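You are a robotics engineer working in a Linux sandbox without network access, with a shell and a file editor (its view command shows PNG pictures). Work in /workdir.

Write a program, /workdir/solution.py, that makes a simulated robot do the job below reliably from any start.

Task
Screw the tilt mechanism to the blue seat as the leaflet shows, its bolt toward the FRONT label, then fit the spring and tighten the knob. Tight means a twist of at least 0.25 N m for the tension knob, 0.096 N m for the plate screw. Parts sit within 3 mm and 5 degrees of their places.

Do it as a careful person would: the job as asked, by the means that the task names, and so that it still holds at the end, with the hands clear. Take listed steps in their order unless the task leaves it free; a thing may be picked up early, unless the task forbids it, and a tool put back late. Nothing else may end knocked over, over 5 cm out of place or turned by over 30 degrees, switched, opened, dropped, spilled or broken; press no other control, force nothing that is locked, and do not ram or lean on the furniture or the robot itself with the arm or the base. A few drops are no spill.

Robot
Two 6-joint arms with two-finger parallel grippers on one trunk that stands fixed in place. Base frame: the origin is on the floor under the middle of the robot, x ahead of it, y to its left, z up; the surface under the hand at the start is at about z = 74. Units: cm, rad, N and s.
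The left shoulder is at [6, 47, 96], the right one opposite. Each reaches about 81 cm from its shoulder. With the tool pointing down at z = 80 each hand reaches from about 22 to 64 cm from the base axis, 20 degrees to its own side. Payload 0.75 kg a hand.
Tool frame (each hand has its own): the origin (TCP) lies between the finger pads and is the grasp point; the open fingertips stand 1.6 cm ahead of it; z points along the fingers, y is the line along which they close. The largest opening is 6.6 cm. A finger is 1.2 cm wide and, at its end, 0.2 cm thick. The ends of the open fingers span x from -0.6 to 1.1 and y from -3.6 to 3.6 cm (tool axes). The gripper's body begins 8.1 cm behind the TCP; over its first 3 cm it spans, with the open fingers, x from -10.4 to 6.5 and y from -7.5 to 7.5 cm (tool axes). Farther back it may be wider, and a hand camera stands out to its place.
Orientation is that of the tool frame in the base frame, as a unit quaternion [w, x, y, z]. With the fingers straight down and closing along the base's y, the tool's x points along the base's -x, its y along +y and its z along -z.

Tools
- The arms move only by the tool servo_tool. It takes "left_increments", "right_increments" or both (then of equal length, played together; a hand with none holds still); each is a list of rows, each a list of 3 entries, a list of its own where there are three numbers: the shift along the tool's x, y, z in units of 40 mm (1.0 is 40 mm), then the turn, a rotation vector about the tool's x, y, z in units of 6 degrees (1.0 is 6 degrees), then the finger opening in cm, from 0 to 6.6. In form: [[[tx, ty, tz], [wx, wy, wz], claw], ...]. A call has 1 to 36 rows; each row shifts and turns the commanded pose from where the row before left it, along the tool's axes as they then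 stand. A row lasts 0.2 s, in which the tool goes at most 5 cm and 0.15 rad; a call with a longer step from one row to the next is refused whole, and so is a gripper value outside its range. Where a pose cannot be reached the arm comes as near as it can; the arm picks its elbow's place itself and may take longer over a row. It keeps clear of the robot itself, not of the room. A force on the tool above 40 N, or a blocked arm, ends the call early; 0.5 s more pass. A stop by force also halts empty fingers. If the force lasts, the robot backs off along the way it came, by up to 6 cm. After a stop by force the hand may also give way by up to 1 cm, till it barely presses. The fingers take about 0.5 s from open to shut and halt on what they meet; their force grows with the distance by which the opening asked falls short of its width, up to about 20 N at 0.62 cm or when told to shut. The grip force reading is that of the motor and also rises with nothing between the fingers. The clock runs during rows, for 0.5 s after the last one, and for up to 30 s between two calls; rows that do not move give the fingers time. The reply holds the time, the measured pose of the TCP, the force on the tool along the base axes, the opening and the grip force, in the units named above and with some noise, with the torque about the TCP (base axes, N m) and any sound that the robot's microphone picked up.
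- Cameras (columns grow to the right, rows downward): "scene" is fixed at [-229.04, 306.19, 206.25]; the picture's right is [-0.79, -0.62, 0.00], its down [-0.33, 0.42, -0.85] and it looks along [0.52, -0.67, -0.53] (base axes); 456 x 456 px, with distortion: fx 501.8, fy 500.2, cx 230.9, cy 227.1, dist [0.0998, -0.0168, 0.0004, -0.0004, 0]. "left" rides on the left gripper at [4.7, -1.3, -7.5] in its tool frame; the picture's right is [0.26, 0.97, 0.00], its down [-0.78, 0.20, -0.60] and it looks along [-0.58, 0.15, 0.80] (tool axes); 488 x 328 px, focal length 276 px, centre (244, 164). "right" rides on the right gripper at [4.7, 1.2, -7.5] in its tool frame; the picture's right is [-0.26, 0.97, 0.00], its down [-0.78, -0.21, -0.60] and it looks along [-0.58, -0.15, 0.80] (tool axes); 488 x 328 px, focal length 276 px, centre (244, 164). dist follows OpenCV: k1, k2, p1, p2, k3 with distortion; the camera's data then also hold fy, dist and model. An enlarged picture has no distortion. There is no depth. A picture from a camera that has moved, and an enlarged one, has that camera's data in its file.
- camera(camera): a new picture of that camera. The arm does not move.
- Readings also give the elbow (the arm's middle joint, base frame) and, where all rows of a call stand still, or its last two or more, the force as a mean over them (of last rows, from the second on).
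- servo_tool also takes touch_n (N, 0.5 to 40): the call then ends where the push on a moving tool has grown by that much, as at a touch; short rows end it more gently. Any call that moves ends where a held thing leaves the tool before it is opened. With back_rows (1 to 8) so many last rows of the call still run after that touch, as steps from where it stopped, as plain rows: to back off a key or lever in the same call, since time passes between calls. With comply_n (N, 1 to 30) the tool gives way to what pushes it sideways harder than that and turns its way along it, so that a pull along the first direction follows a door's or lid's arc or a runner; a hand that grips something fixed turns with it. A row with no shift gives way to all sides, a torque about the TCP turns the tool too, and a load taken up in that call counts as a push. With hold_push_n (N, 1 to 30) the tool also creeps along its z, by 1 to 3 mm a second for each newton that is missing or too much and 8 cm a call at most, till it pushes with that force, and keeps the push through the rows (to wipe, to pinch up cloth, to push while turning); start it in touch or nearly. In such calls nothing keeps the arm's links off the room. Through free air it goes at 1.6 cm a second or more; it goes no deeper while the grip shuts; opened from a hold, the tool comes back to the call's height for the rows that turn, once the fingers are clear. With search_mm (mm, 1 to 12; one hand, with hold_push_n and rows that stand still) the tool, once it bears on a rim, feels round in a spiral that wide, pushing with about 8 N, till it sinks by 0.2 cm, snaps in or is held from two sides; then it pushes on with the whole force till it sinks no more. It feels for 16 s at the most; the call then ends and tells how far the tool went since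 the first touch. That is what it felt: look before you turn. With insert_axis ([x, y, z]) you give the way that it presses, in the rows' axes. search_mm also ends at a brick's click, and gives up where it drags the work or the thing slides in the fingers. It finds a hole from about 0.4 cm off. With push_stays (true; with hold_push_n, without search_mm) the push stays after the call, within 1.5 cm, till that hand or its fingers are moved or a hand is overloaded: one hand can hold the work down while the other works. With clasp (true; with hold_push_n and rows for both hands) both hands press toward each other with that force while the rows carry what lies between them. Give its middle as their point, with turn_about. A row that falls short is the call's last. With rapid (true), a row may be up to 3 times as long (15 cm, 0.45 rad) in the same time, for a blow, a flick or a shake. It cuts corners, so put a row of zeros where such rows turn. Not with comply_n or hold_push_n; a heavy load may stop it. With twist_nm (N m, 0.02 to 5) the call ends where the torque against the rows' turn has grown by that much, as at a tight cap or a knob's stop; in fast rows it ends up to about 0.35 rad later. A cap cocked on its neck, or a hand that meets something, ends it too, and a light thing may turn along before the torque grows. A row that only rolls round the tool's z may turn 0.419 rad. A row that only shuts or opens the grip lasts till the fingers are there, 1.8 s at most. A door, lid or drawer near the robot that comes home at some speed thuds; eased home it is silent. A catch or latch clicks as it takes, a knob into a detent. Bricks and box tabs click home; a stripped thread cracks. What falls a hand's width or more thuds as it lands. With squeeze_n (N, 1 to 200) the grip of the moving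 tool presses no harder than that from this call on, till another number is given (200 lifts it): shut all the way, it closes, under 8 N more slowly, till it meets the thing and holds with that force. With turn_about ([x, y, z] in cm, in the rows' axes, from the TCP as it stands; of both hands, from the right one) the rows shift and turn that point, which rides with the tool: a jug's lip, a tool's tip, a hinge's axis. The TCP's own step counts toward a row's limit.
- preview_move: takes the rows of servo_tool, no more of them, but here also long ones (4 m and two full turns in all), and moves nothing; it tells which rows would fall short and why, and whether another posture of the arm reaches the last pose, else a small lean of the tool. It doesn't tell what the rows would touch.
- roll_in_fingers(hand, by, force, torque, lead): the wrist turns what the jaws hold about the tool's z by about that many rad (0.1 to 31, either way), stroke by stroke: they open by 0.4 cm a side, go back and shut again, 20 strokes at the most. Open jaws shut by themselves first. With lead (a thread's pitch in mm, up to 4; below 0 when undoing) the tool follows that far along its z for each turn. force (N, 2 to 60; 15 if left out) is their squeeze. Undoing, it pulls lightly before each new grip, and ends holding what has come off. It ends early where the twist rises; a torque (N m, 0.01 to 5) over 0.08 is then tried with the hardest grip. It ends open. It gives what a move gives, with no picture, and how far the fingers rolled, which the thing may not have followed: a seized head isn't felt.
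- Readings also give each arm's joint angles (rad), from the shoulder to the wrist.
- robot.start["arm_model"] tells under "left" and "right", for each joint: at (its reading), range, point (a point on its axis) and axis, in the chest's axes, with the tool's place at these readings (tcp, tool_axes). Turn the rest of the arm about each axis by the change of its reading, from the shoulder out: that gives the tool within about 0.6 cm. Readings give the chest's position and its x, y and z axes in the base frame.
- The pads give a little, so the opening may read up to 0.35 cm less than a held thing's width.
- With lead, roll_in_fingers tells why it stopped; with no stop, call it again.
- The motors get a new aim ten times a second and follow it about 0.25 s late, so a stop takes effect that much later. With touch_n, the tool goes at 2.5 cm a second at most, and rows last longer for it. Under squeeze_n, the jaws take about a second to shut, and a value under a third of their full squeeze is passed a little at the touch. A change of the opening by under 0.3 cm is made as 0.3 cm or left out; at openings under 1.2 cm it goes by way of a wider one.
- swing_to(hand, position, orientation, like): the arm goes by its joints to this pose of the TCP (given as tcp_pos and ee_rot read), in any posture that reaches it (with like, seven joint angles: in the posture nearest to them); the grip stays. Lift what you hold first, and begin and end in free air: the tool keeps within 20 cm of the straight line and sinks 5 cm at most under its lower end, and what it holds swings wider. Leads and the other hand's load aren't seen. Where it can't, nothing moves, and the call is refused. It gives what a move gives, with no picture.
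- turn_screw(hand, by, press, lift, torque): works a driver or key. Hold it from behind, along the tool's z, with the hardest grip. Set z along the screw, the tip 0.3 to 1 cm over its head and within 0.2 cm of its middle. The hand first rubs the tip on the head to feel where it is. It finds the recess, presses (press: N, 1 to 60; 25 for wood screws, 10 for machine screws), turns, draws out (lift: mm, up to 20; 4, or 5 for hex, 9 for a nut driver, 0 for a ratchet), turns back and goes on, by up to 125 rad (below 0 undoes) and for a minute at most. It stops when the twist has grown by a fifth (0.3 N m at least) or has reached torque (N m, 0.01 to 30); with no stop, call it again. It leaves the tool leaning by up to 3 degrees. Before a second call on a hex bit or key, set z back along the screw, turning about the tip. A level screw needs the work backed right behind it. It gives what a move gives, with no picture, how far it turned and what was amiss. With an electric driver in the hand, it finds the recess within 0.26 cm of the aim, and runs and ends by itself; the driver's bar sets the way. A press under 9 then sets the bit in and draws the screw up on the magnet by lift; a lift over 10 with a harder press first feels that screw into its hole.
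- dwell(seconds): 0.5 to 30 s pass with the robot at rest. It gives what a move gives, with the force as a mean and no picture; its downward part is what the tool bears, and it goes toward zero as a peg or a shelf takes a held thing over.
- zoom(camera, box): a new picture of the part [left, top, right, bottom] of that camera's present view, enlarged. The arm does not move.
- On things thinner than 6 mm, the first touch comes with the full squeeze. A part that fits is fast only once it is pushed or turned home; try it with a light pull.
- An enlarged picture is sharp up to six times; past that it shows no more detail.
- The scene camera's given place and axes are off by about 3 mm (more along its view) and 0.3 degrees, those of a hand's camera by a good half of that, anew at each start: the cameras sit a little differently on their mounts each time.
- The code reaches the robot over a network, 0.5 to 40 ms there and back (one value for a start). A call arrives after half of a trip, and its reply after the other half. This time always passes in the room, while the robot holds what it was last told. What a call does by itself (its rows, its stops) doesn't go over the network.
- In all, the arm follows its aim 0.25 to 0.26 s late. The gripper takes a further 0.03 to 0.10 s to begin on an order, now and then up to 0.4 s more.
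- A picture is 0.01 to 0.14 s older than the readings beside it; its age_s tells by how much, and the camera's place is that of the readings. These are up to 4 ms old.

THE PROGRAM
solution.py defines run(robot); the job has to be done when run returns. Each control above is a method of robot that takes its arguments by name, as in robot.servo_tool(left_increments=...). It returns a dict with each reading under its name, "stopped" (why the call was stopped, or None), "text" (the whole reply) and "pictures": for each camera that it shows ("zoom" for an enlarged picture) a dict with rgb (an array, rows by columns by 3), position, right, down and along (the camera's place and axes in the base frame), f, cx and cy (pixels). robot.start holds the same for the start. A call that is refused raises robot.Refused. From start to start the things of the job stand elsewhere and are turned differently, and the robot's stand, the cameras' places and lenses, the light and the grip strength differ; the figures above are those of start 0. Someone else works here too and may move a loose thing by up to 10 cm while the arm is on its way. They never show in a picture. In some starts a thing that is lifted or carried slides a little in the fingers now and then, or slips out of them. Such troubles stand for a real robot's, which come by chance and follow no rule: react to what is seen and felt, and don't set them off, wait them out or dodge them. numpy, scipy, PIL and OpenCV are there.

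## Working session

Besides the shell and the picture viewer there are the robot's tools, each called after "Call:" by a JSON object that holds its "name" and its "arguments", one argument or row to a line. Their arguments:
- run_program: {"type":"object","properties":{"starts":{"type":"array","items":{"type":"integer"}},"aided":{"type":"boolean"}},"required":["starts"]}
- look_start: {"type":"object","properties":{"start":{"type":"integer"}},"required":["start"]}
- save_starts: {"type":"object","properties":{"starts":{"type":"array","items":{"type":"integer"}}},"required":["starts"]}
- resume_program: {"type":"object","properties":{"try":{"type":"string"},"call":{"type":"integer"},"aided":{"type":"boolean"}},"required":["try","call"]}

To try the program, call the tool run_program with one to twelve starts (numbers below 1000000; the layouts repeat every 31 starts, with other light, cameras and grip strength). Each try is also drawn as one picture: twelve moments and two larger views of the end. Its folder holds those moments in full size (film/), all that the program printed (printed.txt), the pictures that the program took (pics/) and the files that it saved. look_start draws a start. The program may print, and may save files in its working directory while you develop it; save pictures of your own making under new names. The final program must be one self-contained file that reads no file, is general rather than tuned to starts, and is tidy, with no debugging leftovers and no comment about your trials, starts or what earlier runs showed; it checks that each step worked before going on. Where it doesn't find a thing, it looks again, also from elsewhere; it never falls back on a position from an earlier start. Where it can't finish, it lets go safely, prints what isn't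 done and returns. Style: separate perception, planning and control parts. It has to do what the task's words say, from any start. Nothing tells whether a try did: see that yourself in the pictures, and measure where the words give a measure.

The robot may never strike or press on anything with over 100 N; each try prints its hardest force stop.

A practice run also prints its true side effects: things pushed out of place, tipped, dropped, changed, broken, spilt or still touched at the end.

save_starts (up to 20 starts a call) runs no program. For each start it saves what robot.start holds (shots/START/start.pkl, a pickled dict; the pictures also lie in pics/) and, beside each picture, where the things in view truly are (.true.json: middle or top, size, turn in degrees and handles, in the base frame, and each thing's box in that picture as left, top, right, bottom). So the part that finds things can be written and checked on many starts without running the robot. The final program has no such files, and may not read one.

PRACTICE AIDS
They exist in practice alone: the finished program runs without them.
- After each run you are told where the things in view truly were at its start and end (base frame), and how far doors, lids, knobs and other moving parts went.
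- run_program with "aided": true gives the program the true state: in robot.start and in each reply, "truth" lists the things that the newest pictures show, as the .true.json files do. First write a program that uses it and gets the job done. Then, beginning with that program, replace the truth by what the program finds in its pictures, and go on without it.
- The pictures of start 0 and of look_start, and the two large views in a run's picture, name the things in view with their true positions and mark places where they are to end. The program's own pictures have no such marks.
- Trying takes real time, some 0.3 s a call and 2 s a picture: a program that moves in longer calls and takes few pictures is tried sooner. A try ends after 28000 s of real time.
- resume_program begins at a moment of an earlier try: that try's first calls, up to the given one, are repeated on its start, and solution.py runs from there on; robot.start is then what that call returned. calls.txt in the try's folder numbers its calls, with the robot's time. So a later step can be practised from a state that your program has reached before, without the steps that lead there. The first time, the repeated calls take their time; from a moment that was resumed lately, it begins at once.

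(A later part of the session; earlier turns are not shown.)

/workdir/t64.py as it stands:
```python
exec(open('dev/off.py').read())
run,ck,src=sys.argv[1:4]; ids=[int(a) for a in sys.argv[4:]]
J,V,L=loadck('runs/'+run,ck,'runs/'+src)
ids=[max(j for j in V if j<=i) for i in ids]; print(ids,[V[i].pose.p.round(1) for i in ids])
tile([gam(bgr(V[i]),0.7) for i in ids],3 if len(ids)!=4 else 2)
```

Call:
{"name": "run_program", "arguments": {
  "starts": [124,125,126,127,128,129,130,132]
}}

```text
start 124: the program ran to its end; ended at 1399 s after 1021 calls; force stops 0; side effects: none; picture: runs/101_start124/film.png
truly, at the start (base frame, cm): blue typist seat middle [47.0, 3.5, 76.9], turned -90.0 degrees; tilt mechanism middle [47.9, 42.5, 78.9], turned -103.0 degrees; tension knob middle [41.6, -31.6, 76.4], turned -64.0 degrees; electric cross screwdriver middle [53.2, -35.9, 89.9], turned -114.0 degrees; way bar (green end pushed in: it drives in; red: o middle [52.7, -35.7, 84.8], slid to 0.5 (shut -0.5, open 0.5); cross screwdriver middle [56.6, -28.3, 84.1], turned -114.0 degrees; screw block middle [32.9, -28.9, 75.0], turned -84.0 degrees; tool block middle [54.9, -32.0, 77.5], turned -114.0 degrees
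truly, at the end (base frame, cm): blue typist seat middle [47.0, 3.4, 76.9], turned -91.0 degrees; tilt mechanism middle [52.4, 3.3, 84.7], turned -91.0 degrees; tension knob middle [47.0, -2.1, 87.7], turned -58.0 degrees; plate screw middle [39.4, -7.0, 79.5], turned -160.0 degrees; plate screw middle [54.4, -7.2, 79.5], turned 46.0 degrees; electric cross screwdriver middle [53.1, -35.9, 89.9], turned -106.0 degrees; way bar (green end pushed in: it drives in; red: o middle [52.7, -35.8, 84.8], slid to 0.5 (shut -0.5, open 0.5); cross screwdriver middle [56.6, -28.3, 84.1], turned -113.0 degrees; screw block middle [32.6, -29.1, 75.0], turned -84.0 degrees; electric cross screwdriver shaft middle [53.2, -36.0, 79.5], turned to -9161.5 degrees (shut 0.0, open 360.0); tool block middle [55.0, -32.0, 77.5], turned -113.0 degrees
truly, parts that move: way bar (green end pushed in: it drives in; red: o slides from -5 (shut) to 5 (open) mm: 5 at the start, 5 to 5 on the way, 5 at the end; electric cross screwdriver shaft turns from 0 (shut) to 360 (open) degrees: 0 at the start, -9161.7 to 0 on the way, -9161.5 at the end

start 125: the program ran to its end; ended at 1799 s after 1394 calls; force stops 0; side effects: none; picture: runs/101_start125/film.png
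truly, at the start (base frame, cm): blue typist seat middle [60.9, 6.3, 76.9], turned -92.0 degrees; tilt mechanism middle [54.2, 43.3, 78.9], turned -78.0 degrees; tension spring middle [52.6, -24.7, 76.0], turned -123.0 degrees; tension knob middle [51.4, -33.5, 76.4], turned -80.0 degrees; plate screw middle [42.5, -25.4, 76.2], turned -80.0 degrees; plate screw middle [43.1, -28.8, 76.2], turned -80.0 degrees; cross screwdriver middle [61.9, -27.0, 84.1], turned -79.0 degrees; electric cross screwdriver middle [63.4, -35.3, 89.9], turned -79.0 degrees; screw block middle [42.2, -23.7, 75.0], turned -80.0 degrees; way bar (green end pushed in: it drives in; red: o middle [62.9, -35.3, 84.8], slid to 0.5 (shut -0.5, open 0.5); tool block middle [62.7, -31.1, 77.5], turned -79.0 degrees; electric cross screwdriver shaft middle [63.4, -35.2, 79.5], turned to 0.0 degrees (shut 0.0, open 360.0)
truly, at the end (base frame, cm): blue typist seat middle [61.1, 6.8, 76.9], turned -92.0 degrees; tilt mechanism middle [66.5, 6.6, 84.7], turned -92.0 degrees; tension knob middle [61.0, 1.2, 87.7], turned -2.0 degrees; plate screw middle [53.3, -3.5, 79.5], turned -136.0 degrees; plate screw middle [54.0, 17.5, 79.5], turned -11.0 degrees; cross screwdriver middle [61.9, -27.0, 84.1], turned -79.0 degrees; electric cross screwdriver middle [63.7, -35.2, 89.9], turned -65.0 degrees; screw block middle [42.0, -24.0, 75.0], turned -81.0 degrees; way bar (green end pushed in: it drives in; red: o middle [63.2, -35.4, 84.9], slid to 0.5 (shut -0.5, open 0.5); tool block middle [62.7, -31.1, 77.5], turned -79.0 degrees; electric cross screwdriver shaft middle [63.5, -35.2, 79.5], turned to -9085.8 degrees (shut 0.0, open 360.0)
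truly, parts that move: way bar (green end pushed in: it drives in; red: o slides from -5 (shut) to 5 (open) mm: 5 at the start, 5 to 5 on the way, 5 at the end; electric cross screwdriver shaft turns from 0 (shut) to 360 (open) degrees: 0 at the start, -9085.8 to 0 on the way, -9085.8 at the end

start 126: the program ran to its end; ended at 1147 s after 1087 calls; force stops 0; side effects: none; picture: runs/101_start126/film.png
truly, at the start (base frame, cm): blue typist seat middle [52.2, 5.0, 76.9], turned 93.0 degrees; tilt mechanism middle [53.1, 44.4, 78.9], turned -20.0 degrees; tension spring middle [49.4, -20.3, 76.0], turned -72.0 degrees; tension knob middle [43.7, -30.5, 76.4], turned -48.0 degrees; electric cross screwdriver middle [63.5, -34.6, 89.9], turned -89.0 degrees; cross screwdriver middle [63.4, -26.3, 84.1], turned -89.0 degrees; way bar (green end pushed in: it drives in; red: o middle [63.0, -34.7, 84.8], slid to 0.5 (shut -0.5, open 0.5); tool block middle [63.5, -30.4, 77.5], turned -89.0 degrees
truly, at the end (base frame, cm): blue typist seat middle [52.1, 5.0, 76.9], turned 93.0 degrees; tilt mechanism middle [46.8, 4.8, 84.7], turned 93.0 degrees; tension spring middle [49.4, -20.3, 76.0], turned -72.0 degrees; tension knob middle [43.7, -30.5, 76.4], turned -48.0 degrees; plate screw middle [59.1, 15.9, 79.5], turned -167.0 degrees; electric cross screwdriver middle [63.7, -34.5, 89.9], turned -102.0 degrees; cross screwdriver middle [63.4, -26.0, 84.1], turned -89.0 degrees; way bar (green end pushed in: it drives in; red: o middle [63.2, -34.5, 84.9], slid to 0.5 (shut -0.5, open 0.5); electric cross screwdriver shaft middle [63.6, -34.6, 79.5], turned to -13004.7 degrees (shut 0.0, open 360.0); tool block middle [63.5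, -30.4, 77.5], turned -89.0 degrees
truly, parts that move: way bar (green end pushed in: it drives in; red: o slides from -5 (shut) to 5 (open) mm: 5 at the start, 5 to 5 on the way, 5 at the end; electric cross screwdriver shaft turns from 0 (shut) to 360 (open) degrees: 0 at the start, -13004.7 to 0 on the way, -13004.7 at the end
driver Bumped('right hand: stopped (right hand): the arm was blocked; the commanded pose is now the measured one')
spring Failure('no grip carries the spring to the bolt')
spring Failure('no grip carries the spring to the bolt')
spring Failure('no grip carries the spring to the bolt')

start 127: the program ran to its end; ended at 1845 s after 1499 calls; force stops 0; side effects: none; picture: runs/101_start127/film.png
truly, at the start (base frame, cm): blue typist seat middle [56.9, 4.7, 76.9], turned -90.0 degrees; tilt mechanism middle [55.3, 44.5, 78.9], turned 8.0 degrees; tension spring middle [57.0, -18.2, 76.0], turned -67.0 degrees; tension knob middle [61.0, -26.9, 76.4], turned -73.0 degrees; plate screw middle [44.1, -23.4, 76.2], turned -88.0 degrees; plate screw middle [44.3, -26.9, 76.2], turned -88.0 degrees; plate screw middle [44.4, -30.4, 76.2], turned -88.0 degrees; plate screw middle [44.5, -33.9, 76.2], turned -88.0 degrees; screw block middle [44.3, -28.6, 75.0], turned -88.0 degrees; cross screwdriver middle [71.9, -25.5, 84.1], turned -72.0 degrees; electric cross screwdriver middle [74.5, -33.5, 89.9], turned -72.0 degrees
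truly, at the end (base frame, cm): blue typist seat middle [56.9, 5.0, 76.9], turned -91.0 degrees; tilt mechanism middle [62.2, 4.9, 84.7], turned -91.0 degrees; tension knob middle [56.8, -0.5, 87.7], turned -19.0 degrees; plate screw middle [64.6, 15.3, 79.5], turned -128.0 degrees; screw block middle [44.0, -28.6, 75.0], turned -89.0 degrees; cross screwdriver middle [72.0, -25.5, 84.1], turned -70.0 degrees; electric cross screwdriver middle [74.7, -33.1, 89.9], turned -53.0 degrees
truly, parts that move: way bar (green end pushed in: it drives in; red: o slides from -5 (shut) to 5 (open) mm: 5 at the start, 5 to 5 on the way, 5 at the end; electric cross screwdriver shaft turns from 0 (shut) to 360 (open) degrees: 0 at the start, -9180.5 to 0 on the way, -9180.5 at the end
driver Bumped('right hand: stopped (right hand): the arm was blocked; the commanded pose is now the measured one')

start 128: the program ran to its end; ended at 1459 s after 1103 calls; force stops 0; side effects: none; picture: runs/101_start128/film.png
truly, at the start (base frame, cm): blue typist seat middle [45.4, 1.0, 76.9], turned -89.0 degrees; tilt mechanism middle [43.5, 37.0, 78.9], turned -83.0 degrees; tension spring middle [40.5, -26.6, 76.0], turned -73.0 degrees; tension knob middle [39.0, -35.8, 76.4], turned -82.0 degrees; electric cross screwdriver middle [50.1, -34.8, 89.9], turned -127.0 degrees; way bar (green end pushed in: it drives in; red: o middle [49.7, -34.5, 84.8], slid to 0.5 (shut -0.5, open 0.5); cross screwdriver middle [55.2, -28.2, 84.1], turned -127.0 degrees; electric cross screwdriver shaft middle [50.1, -34.9, 79.5], turned to 0.0 degrees (shut 0.0, open 360.0); tool block middle [52.7, -31.5, 77.5], turned -127.0 degrees
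truly, at the end (base frame, cm): blue typist seat middle [45.4, 1.1, 76.9], turned -89.0 degrees; tilt mechanism middle [50.6, 1.1, 84.7], turned -89.0 degrees; tension knob middle [45.4, -4.5, 87.7], turned -100.0 degrees; electric cross screwdriver middle [50.1, -34.9, 89.9], turned -113.0 degrees; way bar (green end pushed in: it drives in; red: o middle [49.6, -34.7, 84.8], slid to 0.5 (shut -0.5, open 0.5); cross screwdriver middle [55.3, -28.0, 84.1], turned -127.0 degrees; electric cross screwdriver shaft middle [50.1, -34.9, 79.5], turned to -9166.1 degrees (shut 0.0, open 360.0); tool block middle [52.7, -31.5, 77.5], turned -127.0 degrees
truly, parts that move: way bar (green end pushed in: it drives in; red: o slides from -5 (shut) to 5 (open) mm: 5 at the start, 5 to 5 on the way, 5 at the end; electric cross screwdriver shaft turns from 0 (shut) to 360 (open) degrees: 0 at the start, -9166.1 to 0.1 on the way, -9166.1 at the end

start 129: the program ran to its end; ended at 1322 s after 981 calls; force stops 0; side effects: none; picture: runs/101_start129/film.png
truly, at the start (base frame, cm): blue typist seat middle [46.4, 5.0, 76.9], turned -91.0 degrees; tilt mechanism middle [47.5, 38.5, 78.9], turned -96.0 degrees; tension knob middle [35.9, -35.6, 76.4], turned -99.0 degrees; electric cross screwdriver middle [56.6, -32.3, 89.9], turned -98.0 degrees; way bar (green end pushed in: it drives in; red: o middle [56.2, -32.2, 84.8], slid to 0.5 (shut -0.5, open 0.5); cross screwdriver middle [58.0, -24.0, 84.1], turned -98.0 degrees; tool block middle [57.4, -28.1, 77.5], turned -98.0 degrees
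truly, at the end (base frame, cm): blue typist seat middle [46.2, 5.1, 76.9], turned -92.0 degrees; tilt mechanism middle [51.5, 4.9, 84.7], turned -92.0 degrees; tension knob middle [46.0, -0.5, 87.7], turned 13.0 degrees; plate screw middle [38.4, -5.1, 79.5], turned -172.0 degrees; plate screw middle [53.3, -5.7, 79.5], turned 27.0 degrees; electric cross screwdriver middle [56.8, -32.0, 89.9], turned -105.0 degrees; screw block middle [28.7, -22.9, 75.0], turned -90.0 degrees; way bar (green end pushed in: it drives in; red: o middle [56.3, -32.0, 84.8], slid to 0.5 (shut -0.5, open 0.5); cross screwdriver middle [58.0, -24.0, 84.1], turned -98.0 degrees; electric cross screwdriver shaft middle [56.8, -32.3, 79.5], turned to -12793.2 degrees (shut 0.0, open 360.0); tool block middle [57.4, -28.1, 77.5], turned -98.0 degrees
truly, parts that move: way bar (green end pushed in: it drives in; red: o slides from -5 (shut) to 5 (open) mm: 5 at the start, 5 to 5 on the way, 5 at the end; electric cross screwdriver shaft turns from 0 (shut) to 360 (open) degrees: 0 at the start, -12793.2 to 0 on the way, -12793.2 at the end

start 130: the program ran to its end; ended at 2667 s after 2731 calls; force stops 0; side effects: none; picture: runs/101_start130/film.png
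truly, at the start (base frame, cm): blue typist seat middle [50.8, 4.8, 76.9], turned -89.0 degrees; tilt mechanism middle [52.9, 41.7, 78.9], turned -98.0 degrees; tension spring middle [50.5, -23.8, 76.0], turned -104.0 degrees; tension knob middle [47.9, -33.3, 76.4], turned -115.0 degrees; cross screwdriver middle [61.3, -23.6, 84.1], turned -61.0 degrees; electric cross screwdriver middle [65.2, -31.0, 89.9], turned -61.0 degrees; screw block middle [34.1, -24.3, 75.0], turned -91.0 degrees; way bar (green end pushed in: it drives in; red: o middle [64.8, -31.2, 84.8], slid to 0.5 (shut -0.5, open 0.5); tool block middle [63.3, -27.2, 77.5], turned -61.0 degrees; electric cross screwdriver shaft middle [65.3, -31.0, 79.5], turned to 0.0 degrees (shut 0.0, open 360.0)
truly, at the end (base frame, cm): blue typist seat middle [50.3, 4.4, 76.9], turned -91.0 degrees; tilt mechanism middle [55.7, 4.3, 84.7], turned -91.0 degrees; tension spring middle [50.5, -23.8, 76.0], turned -104.0 degrees; tension knob middle [40.2, -31.2, 76.4], turned -125.0 degrees; plate screw middle [49.9, -11.0, 80.2], turned -62.0 degrees; cross screwdriver middle [61.3, -23.6, 84.1], turned -61.0 degrees; electric cross screwdriver middle [65.2, -31.0, 89.9], turned -61.0 degrees; screw block middle [33.7, -24.6, 75.0], turned -93.0 degrees; way bar (green end pushed in: it drives in; red: o middle [64.8, -31.2, 84.8], slid to 0.5 (shut -0.5, open 0.5); tool block middle [63.3, -27.2, 77.5], turned -61.0 degrees; electric cross screwdriver shaft middle [65.3, -31.0, 79.5], turned to 0.0 degrees (shut 0.0, open 360.0)
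truly, parts that move: way bar (green end pushed in: it drives in; red: o slides from -5 (shut) to 5 (open) mm: 5 at the start, 5 to 5 on the way, 5 at the end; electric cross screwdriver shaft turns from 0 (shut) to 360 (open) degrees: 0 at the start, 0 to 0 on the way, 0 at the end
screws Failure('the screw that fell was not found')
screws Failure('the screw that fell was not found')
screws Failure('the screw that fell was not found')

start 132: the program ran to its end; ended at 1316 s after 941 calls; force stops 0; side effects: none; picture: runs/101_start132/film.png
truly, at the start (base frame, cm): blue typist seat middle [41.3, -1.5, 76.9], turned -93.0 degrees; tilt mechanism middle [46.1, 38.1, 78.9], turned -72.0 degrees; tension spring middle [37.7, -23.9, 76.0], turned -92.0 degrees; tension knob middle [37.1, -34.1, 76.4], turned 41.0 degrees; electric cross screwdriver middle [46.6, -41.3, 89.9], turned -93.0 degrees; way bar (green end pushed in: it drives in; red: o middle [46.1, -41.2, 84.8], slid to 0.5 (shut -0.5, open 0.5); tool block middle [46.9, -37.0, 77.5], turned -93.0 degrees
truly, at the end (base frame, cm): blue typist seat middle [38.9, -2.7, 76.9], turned -103.0 degrees; tilt mechanism middle [44.1, -4.0, 84.7], turned -103.0 degrees; tension spring middle [37.7, -8.1, 85.9], turned -115.0 degrees; tension knob middle [37.7, -8.2, 87.7], turned 1.0 degrees; plate screw middle [43.8, -14.7, 79.5], turned 62.0 degrees; plate screw middle [48.6, 5.8, 79.5], turned -9.0 degrees; electric cross screwdriver middle [46.8, -41.3, 89.9], turned -106.0 degrees; way bar (green end pushed in: it drives in; red: o middle [46.3, -41.2, 84.9], slid to 0.5 (shut -0.5, open 0.5); cross screwdriver middle [47.0, -32.9, 84.1], turned -93.0 degrees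; electric cross screwdriver shaft middle [46.7, -41.3, 79.5], turned to -9312.6 degrees (shut 0.0, open 360.0); tool block middle [46.9, -37.0, 77.5], turned -93.0 degrees; screw block middle [26.5, -33.9, 75.0], turned -78.0 degrees
truly, parts that move: way bar (green end pushed in: it drives in; red: o slides from -5 (shut) to 5 (open) mm: 5 at the start, 5 to 5 on the way, 5 at the end; electric cross screwdriver shaft turns from 0 (shut) to 360 (open) degrees: 0 at the start, -9312.7 to 0 on the way, -9312.6 at the end
tight Failure('the knob is not seen on the bolt')
tight Dropped('right hand: stopped in row 5 (right hand): the held thing left the tool; the commanded pose is now the measured one')
tight Failure('the knob is not seen on the bolt')
```

```bash
cd /workdir; cat > ov.sh <<'E'
#!/bin/bash
for r in runs/$1*; do echo -n "== $r: "; grep 'checkpoint\|TROUBLE\|Failure:\|Error\|Bumped:\|Dropped:\|NoPath:\|SHOULDER' $r/o.txt | sed 's/  */ /g;s/<run_path>.//' | cut -c1-${W:-110} | awk '/checkpoint/{printf "%s:%s ", $3,$5; next}{printf "\n   %s ", $0}'; echo; done
E
chmod +x ov.sh; ./ov.sh 101; grep -h ' level ' runs/101*/o.txt | awk '{print $3,$NF}' | tr -d '[]' | tr '\n' ';'; echo; grep -h 'target\| sink \|stands [0-3]' runs/101_start130/o.txt | sed 's/array//g;s/  */ /g' | cut -c1-130 | head -60
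```

```text
== runs/101_start124: cal:99 mech:243 right:274 screws:462 driver:753 spring:820 knob:869 tight:1008 
== runs/101_start125: cal:100 mech:425 right:450 screws:714 driver:1018 spring:1079 knob:1136 tight:1383 
== runs/101_start126: cal:103 mech:389 right:415 screws:677 
   Bumped: right hand: stopped (right hand): the arm was blocked; the commanded pose is now the measured one driver:1051 
   Failure: no grip carries the spring to the bolt 
   Failure: no grip carries the spring to the bolt 
   Failure: no grip carries the spring to the bolt 
== runs/101_start127: cal:101 mech:276 right:302 screws:788 
   Bumped: right hand: stopped (right hand): the arm was blocked; the commanded pose is now the measured one 
   #1101 SHOULDER [-0.079 0.75 1.056 1.22 1.131 1.534] [-0.08 0.683 1.064 1.207 1.124 1.535] [1005.183] driver:1167 spring:1223 knob:1275 tight:1487 
== runs/101_start128: cal:103 mech:224 right:250 
   #457 TROUBLE [38.177 10.867 83.005] screws:560 driver:841 spring:900 knob:955 tight:1095 
== runs/101_start129: cal:106 mech:160 right:182 screws:401 driver:718 spring:778 knob:833 tight:972 
== runs/101_start130: cal:105 mech:245 right:268 
   Failure: the screw that fell was not found 
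   Failure: the screw that fell was not found 
   Failure: the screw that fell was not found 
== runs/101_start132: cal:94 mech:196 right:221 screws:403 driver:662 spring:721 knob:770 
   Failure: the knob is not seen on the bolt 
   Dropped: right hand: stopped in row 5 (right hand): the held thing left the tool; the commanded pose is now th 
   Failure: the knob is not seen on the bolt 
0.87 ;0.87 0.;0.84 ;0.91 ;0.75 ;0.68 ;0.62 ;0.76 ;0.77 ;0.73 ;0.85 ;0.82 ;0.82 ;0.84 ;0.61 ;0.75 ;0.90 0.;0.91 ;0.83 ;0.73 ;0.91 ;0.91 ;0.82 ;0.88 ;0.91 ;0.85 ;0.87 ;0.82 ;
#287 target 3 (([ 0. , -0.045, 0. ]), ([-0.106, -0.029, 0. ]), ([-0.078, -0.012, 0. ])) 0.94
#295 sink 3 0.0 0 [-0.031 0.036 -0.714]
#304 stands 3 [43.217 -6.035 81.1 ]
#327 target 1 (([0.015, 0. , 0. ]), ([-0.104, -0.03 , 0. ]), ([-0.096, -0.05 , 0. ])) 0.77
#331 sink 1 0.0 0 [-0.049 0.017 -0.682]
#340 stands 1 [57.98 15.208 81.1 ]
#361 target 3 None 0.94
#367 sink 3 0.0 0 [ 0.207 0.095 -0.072]
#373 sink 3 0.17 34.0 [ 0.169 0.137 -0.109]
#379 sink 3 0.17 94.0 [-0.012 0.004 -0.702]
#388 stands 3 [43.097 -5.915 81.1 ]
#409 target 2 (([0. , 0.105, 0. ]), ([-0.104, -0.029, 0. ]), ([-0.102, -0.012, 0. ])) 0.77
#413 sink 2 0.0 0 [-0.018 0.013 -0.55 ]
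#422 stands 2 [42.966 15.133 81.1 ]
#447 target 0 (([-0.105, -0.03 , 0. ]), ([-0.106, -0.03 , 0. ]), ([-0.083, -0.026, 0. ])) 0.78
#453 sink 0 0.0 0 [-0.027 0.055 -0.573]
#463 stands 0 [58.131 -5.781 81.1 ]
#483 target 3 None 0.94
#489 sink 3 0.0 0 [ 0.19 0.158 -0.089]
#495 sink 3 0.17 34.0 [ 0.125 0.157 -0.097]
#500 sink 3 0.17 94.0 [0.1 0.06 0.131]
#505 sink 3 0.17 154.0 [0.103 0.094 0.208]
#514 sink 3 0.17 214.0 [0.123 0.03 0.202]
#519 sink 3 0.17 274.0 [0.159 0.154 0.184]
#524 sink 3 0.17 334.0 [0.099 0.029 0.18 ]
#529 sink 3 0.33 66.0 [0.144 0.121 0.069]
#534 sink 3 0.33 126.0 [0.055 0.035 0.125]
#539 sink 3 0.33 186.0 [ 0.113 -0.05 0.102]
#546 sink 3 0.33 246.0 [0.072 0.003 0.089]
#555 sink 3 0.33 306.0 [0.05 0.07 0.057]
#561 sink 3 0.33 366.0 [ 0.183 0.169 -0.073]
#978 target 3 None 0.97
#983 sink 3 0.0 0 [0.158 0.05 0.347]
#988 sink 3 0.17 34.0 [0.164 0.02 0.339]
#995 sink 3 0.17 94.0 [ 0.136 -0.015 0.333]
#1000 sink 3 0.17 154.0 [0.192 0.046 0.343]
#1005 sink 3 0.17 214.0 [0.157 0.1 0.339]
#1012 sink 3 0.17 274.0 [0.162 0.018 0.33 ]
#1017 sink 3 0.17 334.0 [0.152 0.004 0.331]
#1022 sink 3 0.33 66.0 [ 0.087 -0.079 0.353]
#1027 sink 3 0.33 126.0 [0.166 0.049 0.356]
#1032 sink 3 0.33 186.0 [0.203 0.1 0.339]
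#1037 sink 3 0.33 246.0 [0.172 0.048 0.341]
#1042 sink 3 0.33 306.0 [0.218 0.075 0.355]
#1047 sink 3 0.33 366.0 [0.182 0.015 0.338]
```

```bash
cd /workdir && python t64.py 101_start130 right 101_start130 287 361 409 483 978 327 2>&1 | tail -1; awk -F'[# ]' '$2>=561' runs/101_start130/o.txt | grep -v '^  File\|^$\|travel\|sink\|^    \|fallen' | sed 's/array//g;s/  */ /g' | cut -c1-120 | head -60;  grep -h ' target ' runs/101*/o.txt | grep -c None; grep -h ' target ' runs/101*/o.txt | wc -l
```

```text
[287, 361, 409, 483, 978, 327] [array([39.2, -8.5, 92.9]), array([39.3, -8.7, 92.9]), array([36.8, 20.8, 90.2]), array([39.3, -8.7, 92.9]), array([40.1, -7.4, 93.7]), array([50.2, 18.7, 90.2])]
#583 likely 0.56 [ 47.21 -10.3 79.8 ]
#593 examine screw [ 47.21 -10.3 79.8 ] 0.2 (([46.818, -9.488, 80.457]), ([-0.964, -0.187, 0.191]))
#605 likely 0.51 [ 53.29 -10.3 79.8 ]
#615 examine screw [ 53.29 -10.3 79.8 ] 0.28 (([50.755, -9.942, 80.457]), ([-0.964, 0.187, 0.191]))
#615 likely 0.48 [ 49.45 -13.42 74. ]
#629 examine screw [ 49.45 -13.42 74. ] 0.09 (([ 50.917, -11.997, 74.657]), ([ 0.981, -0.034, 0.191]))
#629 likely 0.48 [53.77 -7.22 79.8 ]
#640 examine screw [53.77 -7.22 79.8 ] 0.25 (([54.963, -6.719, 80.457]), ([0.964, 0.187, 0.191]))
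#640 likely 0.46 [ 53.45 -12.7 79.8 ]
#650 examine screw [ 53.45 -12.7 79.8 ] 0.19 (([ 54.607, -11.877, 80.457]), ([ 0.928, -0.32 , 0.191]))
#665 likely 0.56 [48.31 -2.12 83.8 ]
#674 examine screw [48.31 -2.12 83.8 ] 0.26 (([48.305, -1.425, 84.457]), ([-0.034, 0.981, 0.191]))
#674 likely 0.56 [43.43 -5.96 79.8 ]
#684 examine screw [43.43 -5.96 79.8 ] 0.28 (([43.202, -5.846, 80.08 ]), ([ 0., 0., -1.]))
#739 likely 0.5 [ 46.63 -11.8 79.8 ]
#750 examine screw [ 46.63 -11.8 79.8 ] 0.2 (([ 45.878, -11.111, 80.457]), ([-0.867, 0.461, 0.191]))
#750 likely 0.47 [ 45.67 -13.08 74. ]
#762 examine screw [ 45.67 -13.08 74. ] 0.09 (([ 47.099, -11.709, 79.8 ]), ([ 0., 0., -1.]))
#762 likely 0.46 [ 51.83 -10.44 79.8 ]
#772 examine screw [ 51.83 -10.44 79.8 ] 0.32 (([51.387, -9.977, 80.457]), ([0.814, 0.549, 0.191]))
#772 likely 0.45 [ 50.63 -13. 79.8 ]
#784 examine screw [ 50.63 -13. 79.8 ] 0.13 (([ 50.573, -11.8 , 79.8 ]), ([ 0., 0., -1.]))
#901 likely 0.52 [58.724 -4.64 79.8 ]
#911 examine screw [58.724 -4.64 79.8 ] 0.52 (([58.181, -5.755, 80.08 ]), ([ 0., 0., -1.]))
#911 lay out right [39.072 4.461 79.8 ] 0 1.313470087744712 [ 0.354 0.612 -0.707] [ 0.228 0.356 -0.906]
#920 gap 0.96 [0. 0.003 0.033] None [ 0.354 0.612 -0.707]
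#946 likely 0.71 [39.732 5.281 79.8 ]
#956 examine screw [39.732 5.281 79.8 ] 0.58 (([39.183, 4.448, 80.457]), ([-0.52 , -0.832, 0.191]))
#956 bring right 3 [ 0.273 0.437 -0.857] [ 0.742 0.036 -0.669]
#969 gap 0.96 [0.089 0.105 0.076] (48, 180) [ 0.273 0.437 -0.857]
#978 target 3 None 0.97
#1079 likely 0.56 [ 55.81 -12.74 74. ]
#1089 examine screw [ 55.81 -12.74 74. ] 0.1 (([ 57.006, -13.427, 74.657]), ([ 0.939, -0.287, 0.191]))
#1095 likely 0.48 [56.69 -6.94 79.8 ]
#1106 examine screw [56.69 -6.94 79.8 ] 0.29 (([57.233, -6.483, 80.08 ]), ([ 0., 0., -1.]))
#1106 likely 0.47 [ 45.77 -12.1 79.8 ]
#1115 examine screw [ 45.77 -12.1 79.8 ] 0.21 (([ 46.683, -11.968, 80.457]), ([ 0.97 , -0.154, 0.191]))
#1115 likely 0.47 [47.53 -3.02 83.8 ]
#1124 examine screw [47.53 -3.02 83.8 ] 0.19 (([47.457, -3.384, 84.457]), ([-0.187, -0.964, 0.191]))
#1124 likely 0.47 [57.09 -8.34 79.8 ]
#1135 examine screw [57.09 -8.34 79.8 ] 0.28 (([57.109, -8.23 , 80.457]), ([-0.867, -0.461, 0.191]))
#1149 likely 0.52 [ 52.47 -10.68 79.8 ]
#1159 examine screw [ 52.47 -10.68 79.8 ] 0.26 (([50.481, -9.603, 80.457]), ([-0.618, 0.763, 0.191]))
#1189 likely 0.53 [46.31 -9.64 79.8 ]
#1198 examine screw [46.31 -9.64 79.8 ] 0.23 (([46.298, -9.191, 80.457]), ([0.187, 0.964, 0.191]))
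#1224 likely 0.49 [47.59 -0.84 79.8 ]
#1234 examine screw [47.59 -0.84 79.8 ] 0.22 (([49.213, -0.841, 80.737]), ([ 0.137, -0.972, 0.191]))
#1234 likely 0.49 [41.99 -6.28 79.8 ]
#1243 examine screw [41.99 -6.28 79.8 ] 0.28 (([40.674, -5.404, 80.457]), ([-0.631, -0.752, 0.191]))
#1243 likely 0.48 [47.51 1.64 83.8 ]
#1252 examine screw [47.51 1.64 83.8 ] 0.23 (([48.05 , 1.759, 84.457]), ([0.254, 0.948, 0.191]))
#1252 likely 0.48 [54.23 -3.08 79.8 ]
#1266 examine screw [54.23 -3.08 79.8 ] 0.25 (([55.1 , -0.974, 80.737]), ([-0.187, 0.964, 0.191]))
#1392 likely 0.49 [52.617 -4.267 79.8 ]
#1410 examine screw [52.617 -4.267 79.8 ] 0.09 (([50.404, -3.732, 84.457]), ([-0.956, 0.221, 0.191]))
#1410 likely 0.49 [47.737 0.426 83.8 ]
#1421 examine screw [47.737 0.426 83.8 ] 0.3 (([47.545, 1.127, 84.457]), ([-0.221, -0.956, 0.191]))
#1421 likely 0.49 [51.177 -3.52 83.8 ]
#1431 examine screw [51.177 -3.52 83.8 ] 0.23 (([51.747, -3.888, 84.457]), ([-0.287, -0.939, 0.191]))
#1431 likely 0.47 [ 51.99 -12.12 79.8 ]
13
48
```

View /workdir/m1.png

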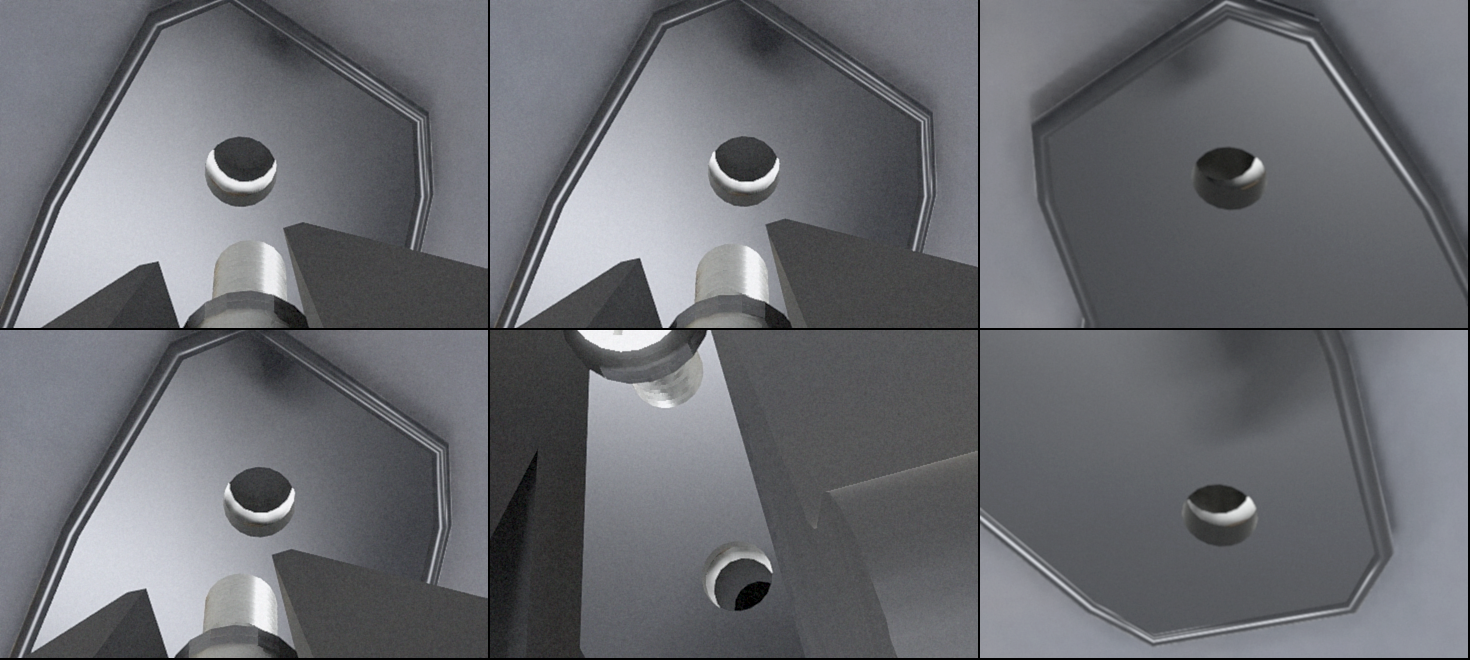

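```bash
cd /workdir && python t64.py 101_start130 right 101_start130 583 587 590 593 609 612 766 769 772 2>&1 | tail -1; sed -n '/^class Seat/,/^class Mechanism/p' src/25_parts.py; sed -n '1,/^def fit_outlines/p' src/20_vision.py | head -190
```

```text
[583, 586, 590, 593, 608, 612, 765, 769, 772] [array([ 45.7, -18.6, 103. ]), array([ 40.1, -16.5,  99.7]), array([ 52.7, -11.8,  99.5]), array([38.6, -3.1, 95.2]), array([ 48.5,  -3.3, 104.7]), array([ 47.7, -18.9,  95. ]), array([ 43.8, -16.3, 101.9]), array([ 49.3,  -2.4, 104.1]), array([ 57.5, -13.5, 100.3])]
class Seat:
    """Frame: the middle of the inserts, on the upturned underside; x toward the FRONT label."""

    TOP = TABLE + 5.8
    HOLES = np.array([[10.5, 7.5, 0], [-10.5, 7.5, 0], [-10.5, -7.5, 0], [10.5, -7.5, 0]])
    NUT = [Outline.circle([0, 0, 0], 0.92), Outline.circle([0, 0, 0], 0.29, -1, count=24),
           Outline.circle([0, 0, 0], 0.92, shade=warmth, count=24)]
    BORE, BORE_DEPTH = 0.3, 1.52
    BOXES = [((-18, -19, -4.2), (18, 19, 0)), ((-16.8, -17.8, -5.8), (16.8, 17.8, 0))]
    CORNER = 10.0
    FREE = np.array([[0, -11.5, 0], [7.5, 13, 0], [-15, 0, 0], [15, 0, 0]])
    LABEL = grid(np.linspace(12.8, 15.2, 7), np.linspace(-3.5, 3.5, 15))


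def middle_of(kind):
    """The middle of a round thing, in its own frame."""
    heights = [z for z, _ in kind.PROFILE]
    return (min(heights) + max(heights)) / 2 * UP


def mirrored(quarter):
    """A polygon from its corners in the first quadrant."""
    half = np.vstack([quarter, np.array(quarter)[::-1] * [-1, 1]])
    return np.vstack([half, -half])


class Mechanism:

# ======================================================================================
# Perception
# ======================================================================================

FOCAL = 275.5
SIZE = np.array([488.0, 328.0])


class View:
    """A picture of a hand's camera. Its place follows the arm's calibration."""

    FINGER = np.array([(x, y, z) for xs, ys, z in (((-0.6, 0.6), (-0.05, 0.3), 1.7), ((-2.0, 2.4), (-0.05, 2.0), -2.8),
                                                   ((-2.8, 3.3), (-0.05, 2.6), -4.6), ((-2.8, 3.3), (-0.05, 2.6), -6.2))
                       for x in xs for y in ys])
    FINGER_FACES = ConvexHull(FINGER).equations

    def __init__(self, arm, q, gap, picture=None, spheres=None):
        """spheres are the centres and radii that cover the other arm."""
        self.arm = arm
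        self.q = q
        self.gap = gap
        self.spheres = spheres
        self.f, self.centre = FOCAL, SIZE / 2
        self._clear = None
        if picture is not None:
            self.rgb = picture["rgb"].astype(np.float32)
            self.f, self.centre = picture["f"], np.array([picture["cx"], picture["cy"]])

    @property
    def pose(self):
        return self.arm.camera(self.q)

    def project(self, points):
        local = self.pose.inverse()(points)
        return local[..., :2] / np.maximum(local[..., 2:], 0.1) * self.f + self.centre

    def rays(self, pixels):
        flat = (np.asarray(pixels, float) - self.centre) / self.f
        return np.concatenate([flat, np.ones_like(flat[..., :1])], axis=-1) @ self.pose.R.T

    def on_level(self, pixels, z):
        """Where the pixels' rays meet a level plane."""
        rays, eye = self.rays(pixels), self.pose.p
        return eye + rays * (z - eye[2]) / rays[..., 2:]

    def shows(self, points, border=1.0, slack=0.1):
        """Which points lie in the picture and not behind a finger or the other arm."""
        pixels = self.project(points)
        seen = ((pixels > border) & (pixels < SIZE - border)).all(-1)
        eye = self.arm.mount.p
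        sight = self.arm.tool(self.q).inverse()(points) - eye
        for side in (np.array([1, 1, 1]), np.array([1, -1, 1])):
            outside = self.FINGER_FACES[:, :3] @ (eye * side - [0, self.gap / 2, 0]) + self.FINGER_FACES[:, 3] - slack
            rate = (sight * side) @ self.FINGER_FACES[:, :3].T + 1e-9
            crossing = -outside / rate
            seen &= np.where(rate < 0, crossing, 0).max(-1) > np.where(rate > 0, crossing, 1).min(-1).clip(max=1)
        if self.spheres is not None:
            sight, centres = points - self.pose.p, self.spheres[0] - self.pose.p
            along, length = sight @ centres.T, (sight ** 2).sum(-1, keepdims=True)
            share = np.clip(along / length, 0, 1)
            seen &= ((centres ** 2).sum(1) - 2 * share * along + share ** 2 * length > self.spheres[1] ** 2).all(-1)
        return seen

    def clear(self):
        """A coarse picture of where distant things would show."""
        if self._clear is None:
            pixels = np.dstack(np.meshgrid(np.arange(2, SIZE[0], 4), np.arange(2, SIZE[1], 4)))
            self._clear = self.shows(self.pose.p + 60 * self.rays(pixels), 0, 0.3).astype(np.uint8)
        return self._clear

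    def sample(self, points):
        """The colours at a grid of points in space."""
        pixels = (self.project(points) - 0.5).astype(np.float32)
        return cv2.remap(self.rgb, pixels[..., 0], pixels[..., 1], cv2.INTER_CUBIC, borderMode=cv2.BORDER_REPLICATE)

    def grain(self, point):
        """The size of a pixel at a point."""
        return norm(point - self.pose.p) / self.f


def brightness(rgb):
    return np.log(np.maximum(rgb.mean(-1), 0) + 25)


def faint(rgb):
    """Brightness, for edges of little contrast."""
    return 2.5 * brightness(rgb)


def warmth(rgb):
    """High for yellow, orange and wood; near zero for grey, black and steel."""
    return 4 * (rgb[..., 0] - rgb[..., 2]) / (np.maximum(rgb.sum(-1), 0) + 90)


def redness(rgb):
    """High for wood; near zero for the table, grey and steel."""
    return 12 * (rgb[..., 0] - rgb[..., 1]) / (np.maximum(rgb.sum(-1), 0) + 90)


def yellowness(rgb):
    """High for the electric driver's body in any light; low for the table, wood and the rest."""
    return 3 * (rgb[..., :2].min(-1) - rgb[..., 2]) / (np.maximum(rgb.sum(-1), 0) + 25)


def yellow_patches(rgb):
    """1 on patches of strong yellow and on what they enclose; else 0."""
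    mask = np.uint8(cv2.GaussianBlur(yellowness(rgb), (0, 0), 1.0) > 0.6)
    return np.float32(cv2.drawContours(mask, cv2.findContours(mask, cv2.RETR_EXTERNAL, cv2.CHAIN_APPROX_SIMPLE)[0], -1, 1, -1))


def green_or_red(rgb):
    """1 for strong green, -1 for strong red; else 0."""
    red, green, blue = np.moveaxis(rgb, -1, 0) / (rgb.sum(-1) + 25)
    return np.float32(green - np.maximum(red, blue) > 0.1) - (red - 2 * green + blue / 2 > 0.1)


def glitter(rgb):
    """Near 1 where the brightness changes from pixel to pixel, as on a thread or a coil; near 0 on smooth ground."""
    image = cv2.GaussianBlur(rgb.mean(-1), (0, 0), 0.7)
    rough = cv2.GaussianBlur((image - cv2.GaussianBlur(image, (0, 0), 1.5)) ** 2, (0, 0), 1.2) ** 2
    return rough / (rough + 60 * np.percentile(rough[::3, ::3], 35) + 0.3)


class Outline:
    """Points along an edge, with the directions that lead from its higher shade to its lower one.

    A wall of some depth may hang from the edge, facing outward (depth > 0) or inward (depth < 0).
    Where that wall shows, the edge to be seen is its foot. A glossy edge may be brighter on either side.
    """

    def __init__(self, points, outward, shade=brightness, depth=0.0, glossy=False, along=None):
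        """along is the direction of an edge that is not level."""
        self.points = np.array(points, float)
        self.outward = np.array(outward, float)
        self.along = np.cross(self.outward, UP) if along is None else np.array(along, float)
        self.shade = shade
        self.depth = depth
        self.glossy = glossy

    def part(self, which):
        return Outline(self.points[which], self.outward[which], self.shade, self.depth, self.glossy)

    @classmethod
    def circle(cls, centre, radius, sign=1, count=48, **options):
        """A level circle; with sign 1 the shade is higher inside."""
        angles = np.arange(count) * 2 * math.pi / count
        spokes = np.c_[np.cos(angles), np.sin(angles), np.zeros(count)]
        return cls(centre + radius * spokes, sign * spokes, **options)

    @classmethod
    def polygon(cls, corners, z, sign=1, spacing=0.3, **options):
        """A level polygon with its corners counter-clockwise."""
        points, outward = [], []
        for a, b in zip(corners, np.roll(corners, -1, axis=0)):
            count, along = max(1, round(norm(b - a) / spacing)), unit(b - a)
            points += [[*(a + (b - a) * (i + 0.5) / count), z] for i in range(count)]
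            outward += [[sign * along[1], -sign * along[0], 0.0]] * count
        return cls(points, outward, **options)

    @classmethod
    def rectangle(cls, low, high, z, **options):
        return cls.polygon(np.array([low, (high[0], low[1]), high, (low[0], high[1])], float), z, **options)

    @classmethod
    def flank(cls, a, b, radius, eye, toward, spacing=0.15, **options):
        """One side of a round bar from a to b, as it shows from an eye: the side that faces toward a direction."""
        along = unit(np.subtract(b, a))
        sight = np.cross(along, np.cross(a - eye, along))
        side, sine = unit(np.cross(along, sight)), radius / norm(sight)
        outward = side * math.copysign(math.sqrt(1 - sine ** 2), side @ toward) - unit(sight) * sine
        points = np.linspace(a, b, round(norm(np.subtract(b, a)) / spacing)) + radius * outward
        return cls(points, [outward] * len(points), along=along, **options)

    def at(self, pose, eye):
        """The edge as it shows from a point when its thing is at a pose."""
        points, outward = pose(self.points), self.outward @ pose.R.T
        wall = self.depth * ((eye - points) * outward).sum(1) > 0
        return Outline(points - np.outer(wall * abs(self.depth), pose.R[:, 2]), outward, self.shade, along=self.along @ pose.R.T)

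    def trace(self, view, reach):
        """For each point: how far outward the edge really lies, how clear it is (0 to 1), and if it is in view."""
        across = np.linalg.norm(view.project(self.points + 0.01 * self.outward) - view.project(self.points), axis=1)
        step = np.maximum(0.005 / np.maximum(across, 1e-6), reach / 30)
        marks = np.arange(-36, 37)
        offsets = step[:, None] * marks
        strip = self.shade(view.sample(self.points[:, None] + offsets[..., None] * self.outward[:, None]))
        fall = -cv2.sepFilter2D(strip, -1, np.float32([-1, -3, -4, -3, 0, 3, 4, 3, 1]) / 11, np.float32([1]))
        best = np.where(np.abs(offsets) <= np.maximum(reach, step[:, None]), fall, -9)[:, 1:-1].argmax(1) + 1
        before, peak, after = (fall[np.arange(len(best)), best + k] for k in (-1, 0, 1))
```

View /workdir/m1.png

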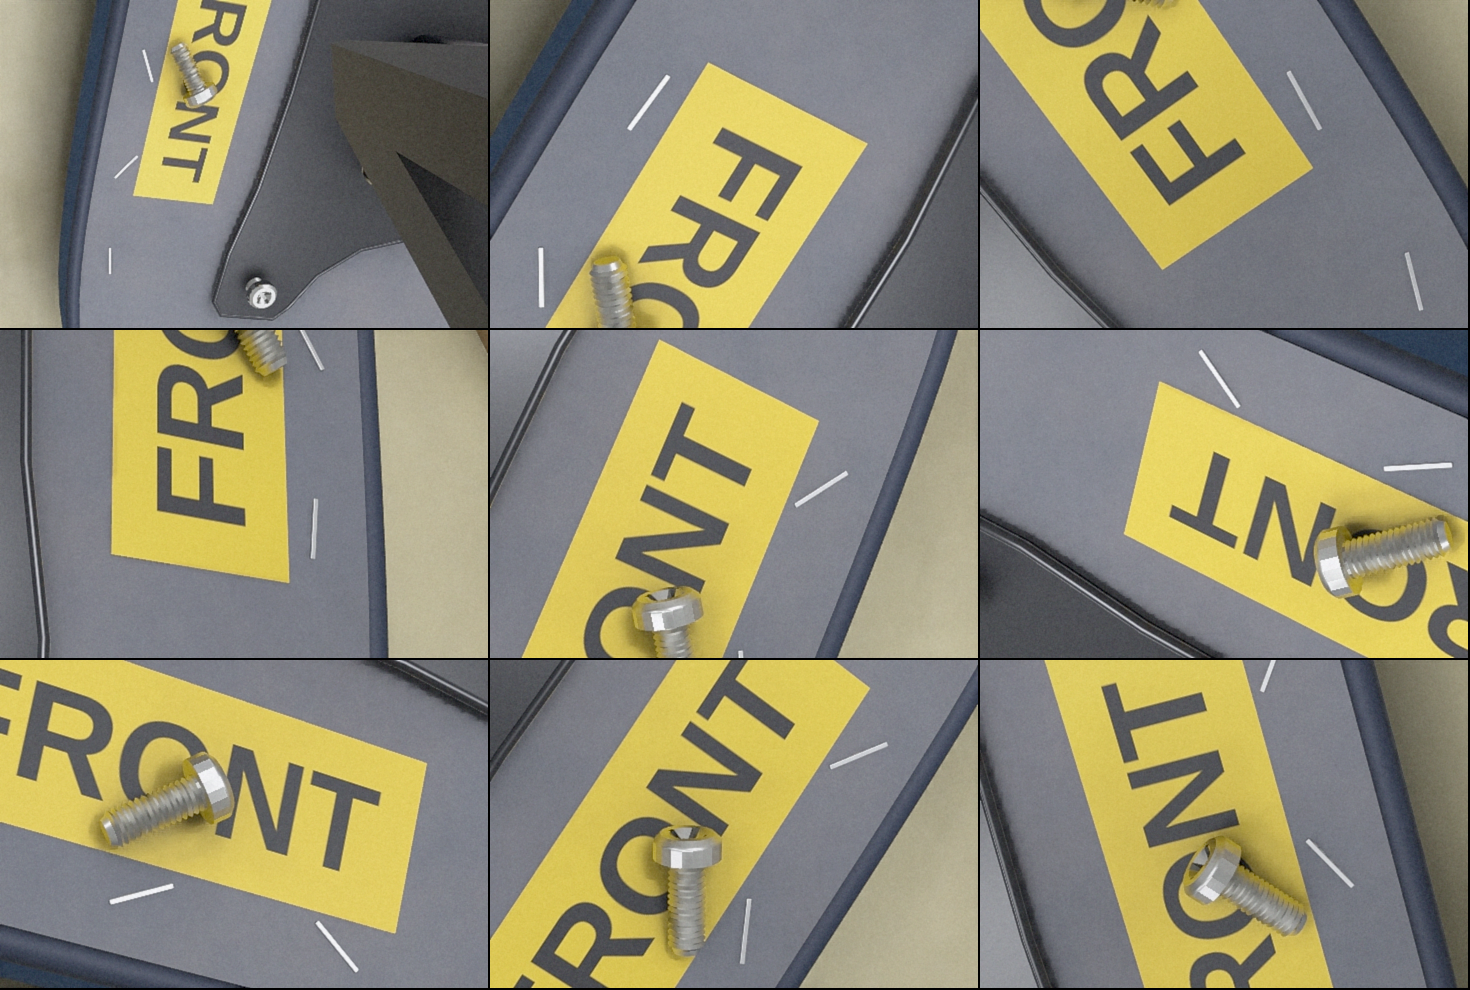

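```bash
cd /workdir && awk '/checkpoint knob/{f=1} f' runs/101_start132/o.txt | grep -v '^$\|travel\|^    [a-z~]\|^  File' | sed 's/  */ /g' | cut -c1-130 | awk 'NR<4 || NR>16' | head -50; for s in 126 127; do echo == $s; grep -B14 -A22 'STEPFAIL' runs/101_start$s/o.txt | grep -v '^$\|^    [a-z~ ]*[~^]\|body\|  bit' | sed 's/array//g;s/  */ /g' | cut -c1-170 | head -32; done
```

```text
#770 checkpoint knob call 770 t 855.1 cpu 56
#770 stroke right 61 [ 0.849 0.71 1.056 -0.014 1.402 -2.618] [ 0.849 0.71 1.056 -0.014 1.402 2.618] [-0. -0. -1.]
#783 turned 300 0 [-0.16, 0.05, 0.07] [1.2, -0.1, 0.0] 5.29
<run_path>.Failure: the knob is not seen on the bolt
#882 stroke right 61 [ 0.849 0.71 1.056 -0.014 1.402 -2.618] [ 0.849 0.71 1.056 -0.014 1.402 2.618] [-0. -0. -1.]
#894 STEPFAIL Traceback (most recent call last):
 ~^^
 pace, **options)
 ^^^^^^^^^^^^^^^^
 ~~~~~^^^^^^^^^^^^
<run_path>.Dropped: right hand: stopped in row 5 (right hand): the held thing left the tool; the commanded pose is now the measure
#898 stroke right 61 [ 0.849 0.71 1.056 -0.014 1.402 -2.618] [ 0.849 0.71 1.056 -0.014 1.402 2.618] [-0. -0. -1.]
#916 knob 0.07 [-1.55 0.385 0.187]
#926 knob 0.08 [-1.083 -0.767 -0.022]
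#935 knob 0.07 [-0.848 -1.252 0.027]
#935 STEPFAIL Traceback (most recent call last):
 ~^^
 ~~~~~~~~~~~~~~~^^
<run_path>.Failure: the knob is not seen on the bolt
#941 real 1131 s, 942 calls
== 126
#771 look [-0.008 0.121 0.003] [ 0.267 0.006 -0.002]
#771 travel False [([61., -3., 99.]), ([52., 1., 93.]), ([ 39., -0., 101.]), ([ 33., 0., 101.])]
#771 REFUSED swing_to it found no way there; nothing moved
#774 travel False [([38., 0., 94.]), ([ 55., -7., 106.]), ([ 63., -34., 111.]), ([ 63., -34., 99.])]
#775 REFUSED swing_to it found no way there; nothing moved
#781 look [0.026 0.017 0.017] [-0.077 -0.011 0.003]
#782 mouth 0.73 [0.15 0. 0. ]
#790 look [-0.009 0.019 0.013] [-0.03 0.009 -0.002]
#792 back [ 0.205 -0.003 0.24 ] -0.2475120594997371
#801 driver (([-0.027, 0.241, -0. ]), -0.24629621666669665)
#801 STEPFAIL Traceback (most recent call last):
 File "solution.py", line 3104, in upto
 for f in fs: f()
 File "solution.py", line 2830, in run
 loose = self.drive_all()
 File "solution.py", line 2807, in drive_all
 self.hand_over()
 File "solution.py", line 2746, in hand_over
 before = self.hold_out(grip)
 File "solution.py", line 2731, in hold_out
 self.hand.travel(out)
 File "solution.py", line 3121, in travel
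 _travel(s,goal,ignore)
 File "solution.py", line 1617, in travel
 if steady or self.swing(path):
 File "solution.py", line 1602, in swing
 self.move(q)
--
#989 look [ 0.004 -0.022 -0.044] [ 0.402 0.126 -0.032]
#990 mouth 0.71 [0.18 0.09 0. ]
#1000 look [-0.008 0.048 0.007] [-0.032 0.029 -0.008]
#1002 back [ 0.123 0.097 -0.04 ] -0.24472366835026094
== 127
#1031 driver (([-0.394, 0.297, -0. ]), 0.18478559491611346)
#1039 gap 4.19 [0.075 0.857 1.33 2.262 0.522 0.733] [ 0.053 -0.18 0.001]
#1047 lifted [0.144 0.103 9.117] [-0.006 0. 1. ] [-0.024 0.848 1.011 1.527 0.829 1.4 ] [ True]
#1047 travel False [([ 74., -33., 98.]), ([ 68., -32., 99.]), ([ 69., -30., 101.]), ([ 74., -34., 99.])]
#1049 travel True [([ 70., -30., 94.]), ([ 70., -30., 101.]), ([ 74., -34., 99.])]
#1054 look [ 0.321 0.618 -0.341] [ 1.784 -0.567 0.251]
#1055 mouth 0.81 [0.39 0.3 0. ]
#1061 look [-0.012 0.022 -0.005] [ 0.056 -0. 0. ]
#1063 back [0.557 0.352 0.296] 0.2421007555656728
#1072 driver (([ 0.64 , 0.105, -0. ]), 0.2591665095695723)
#1072 STEPFAIL Traceback (most recent call last):
 File "solution.py", line 3104, in upto
 for f in fs: f()
 File "solution.py", line 2831, in run
 if self.put_back():
 File "solution.py", line 2784, in put_back
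 hand.travel(plan[2])
 File "solution.py", line 3121, in travel
 _travel(s,goal,ignore)
 File "solution.py", line 1617, in travel
 if steady or self.swing(path):
 File "solution.py", line 1602, in swing
 self.move(q)
 File "solution.py", line 1567, in move
 self.aim(q + self.offset(q, np.clip((q - self.q) / 0.003, -1, 1)))
 File "solution.py", line 1528, in aim
```

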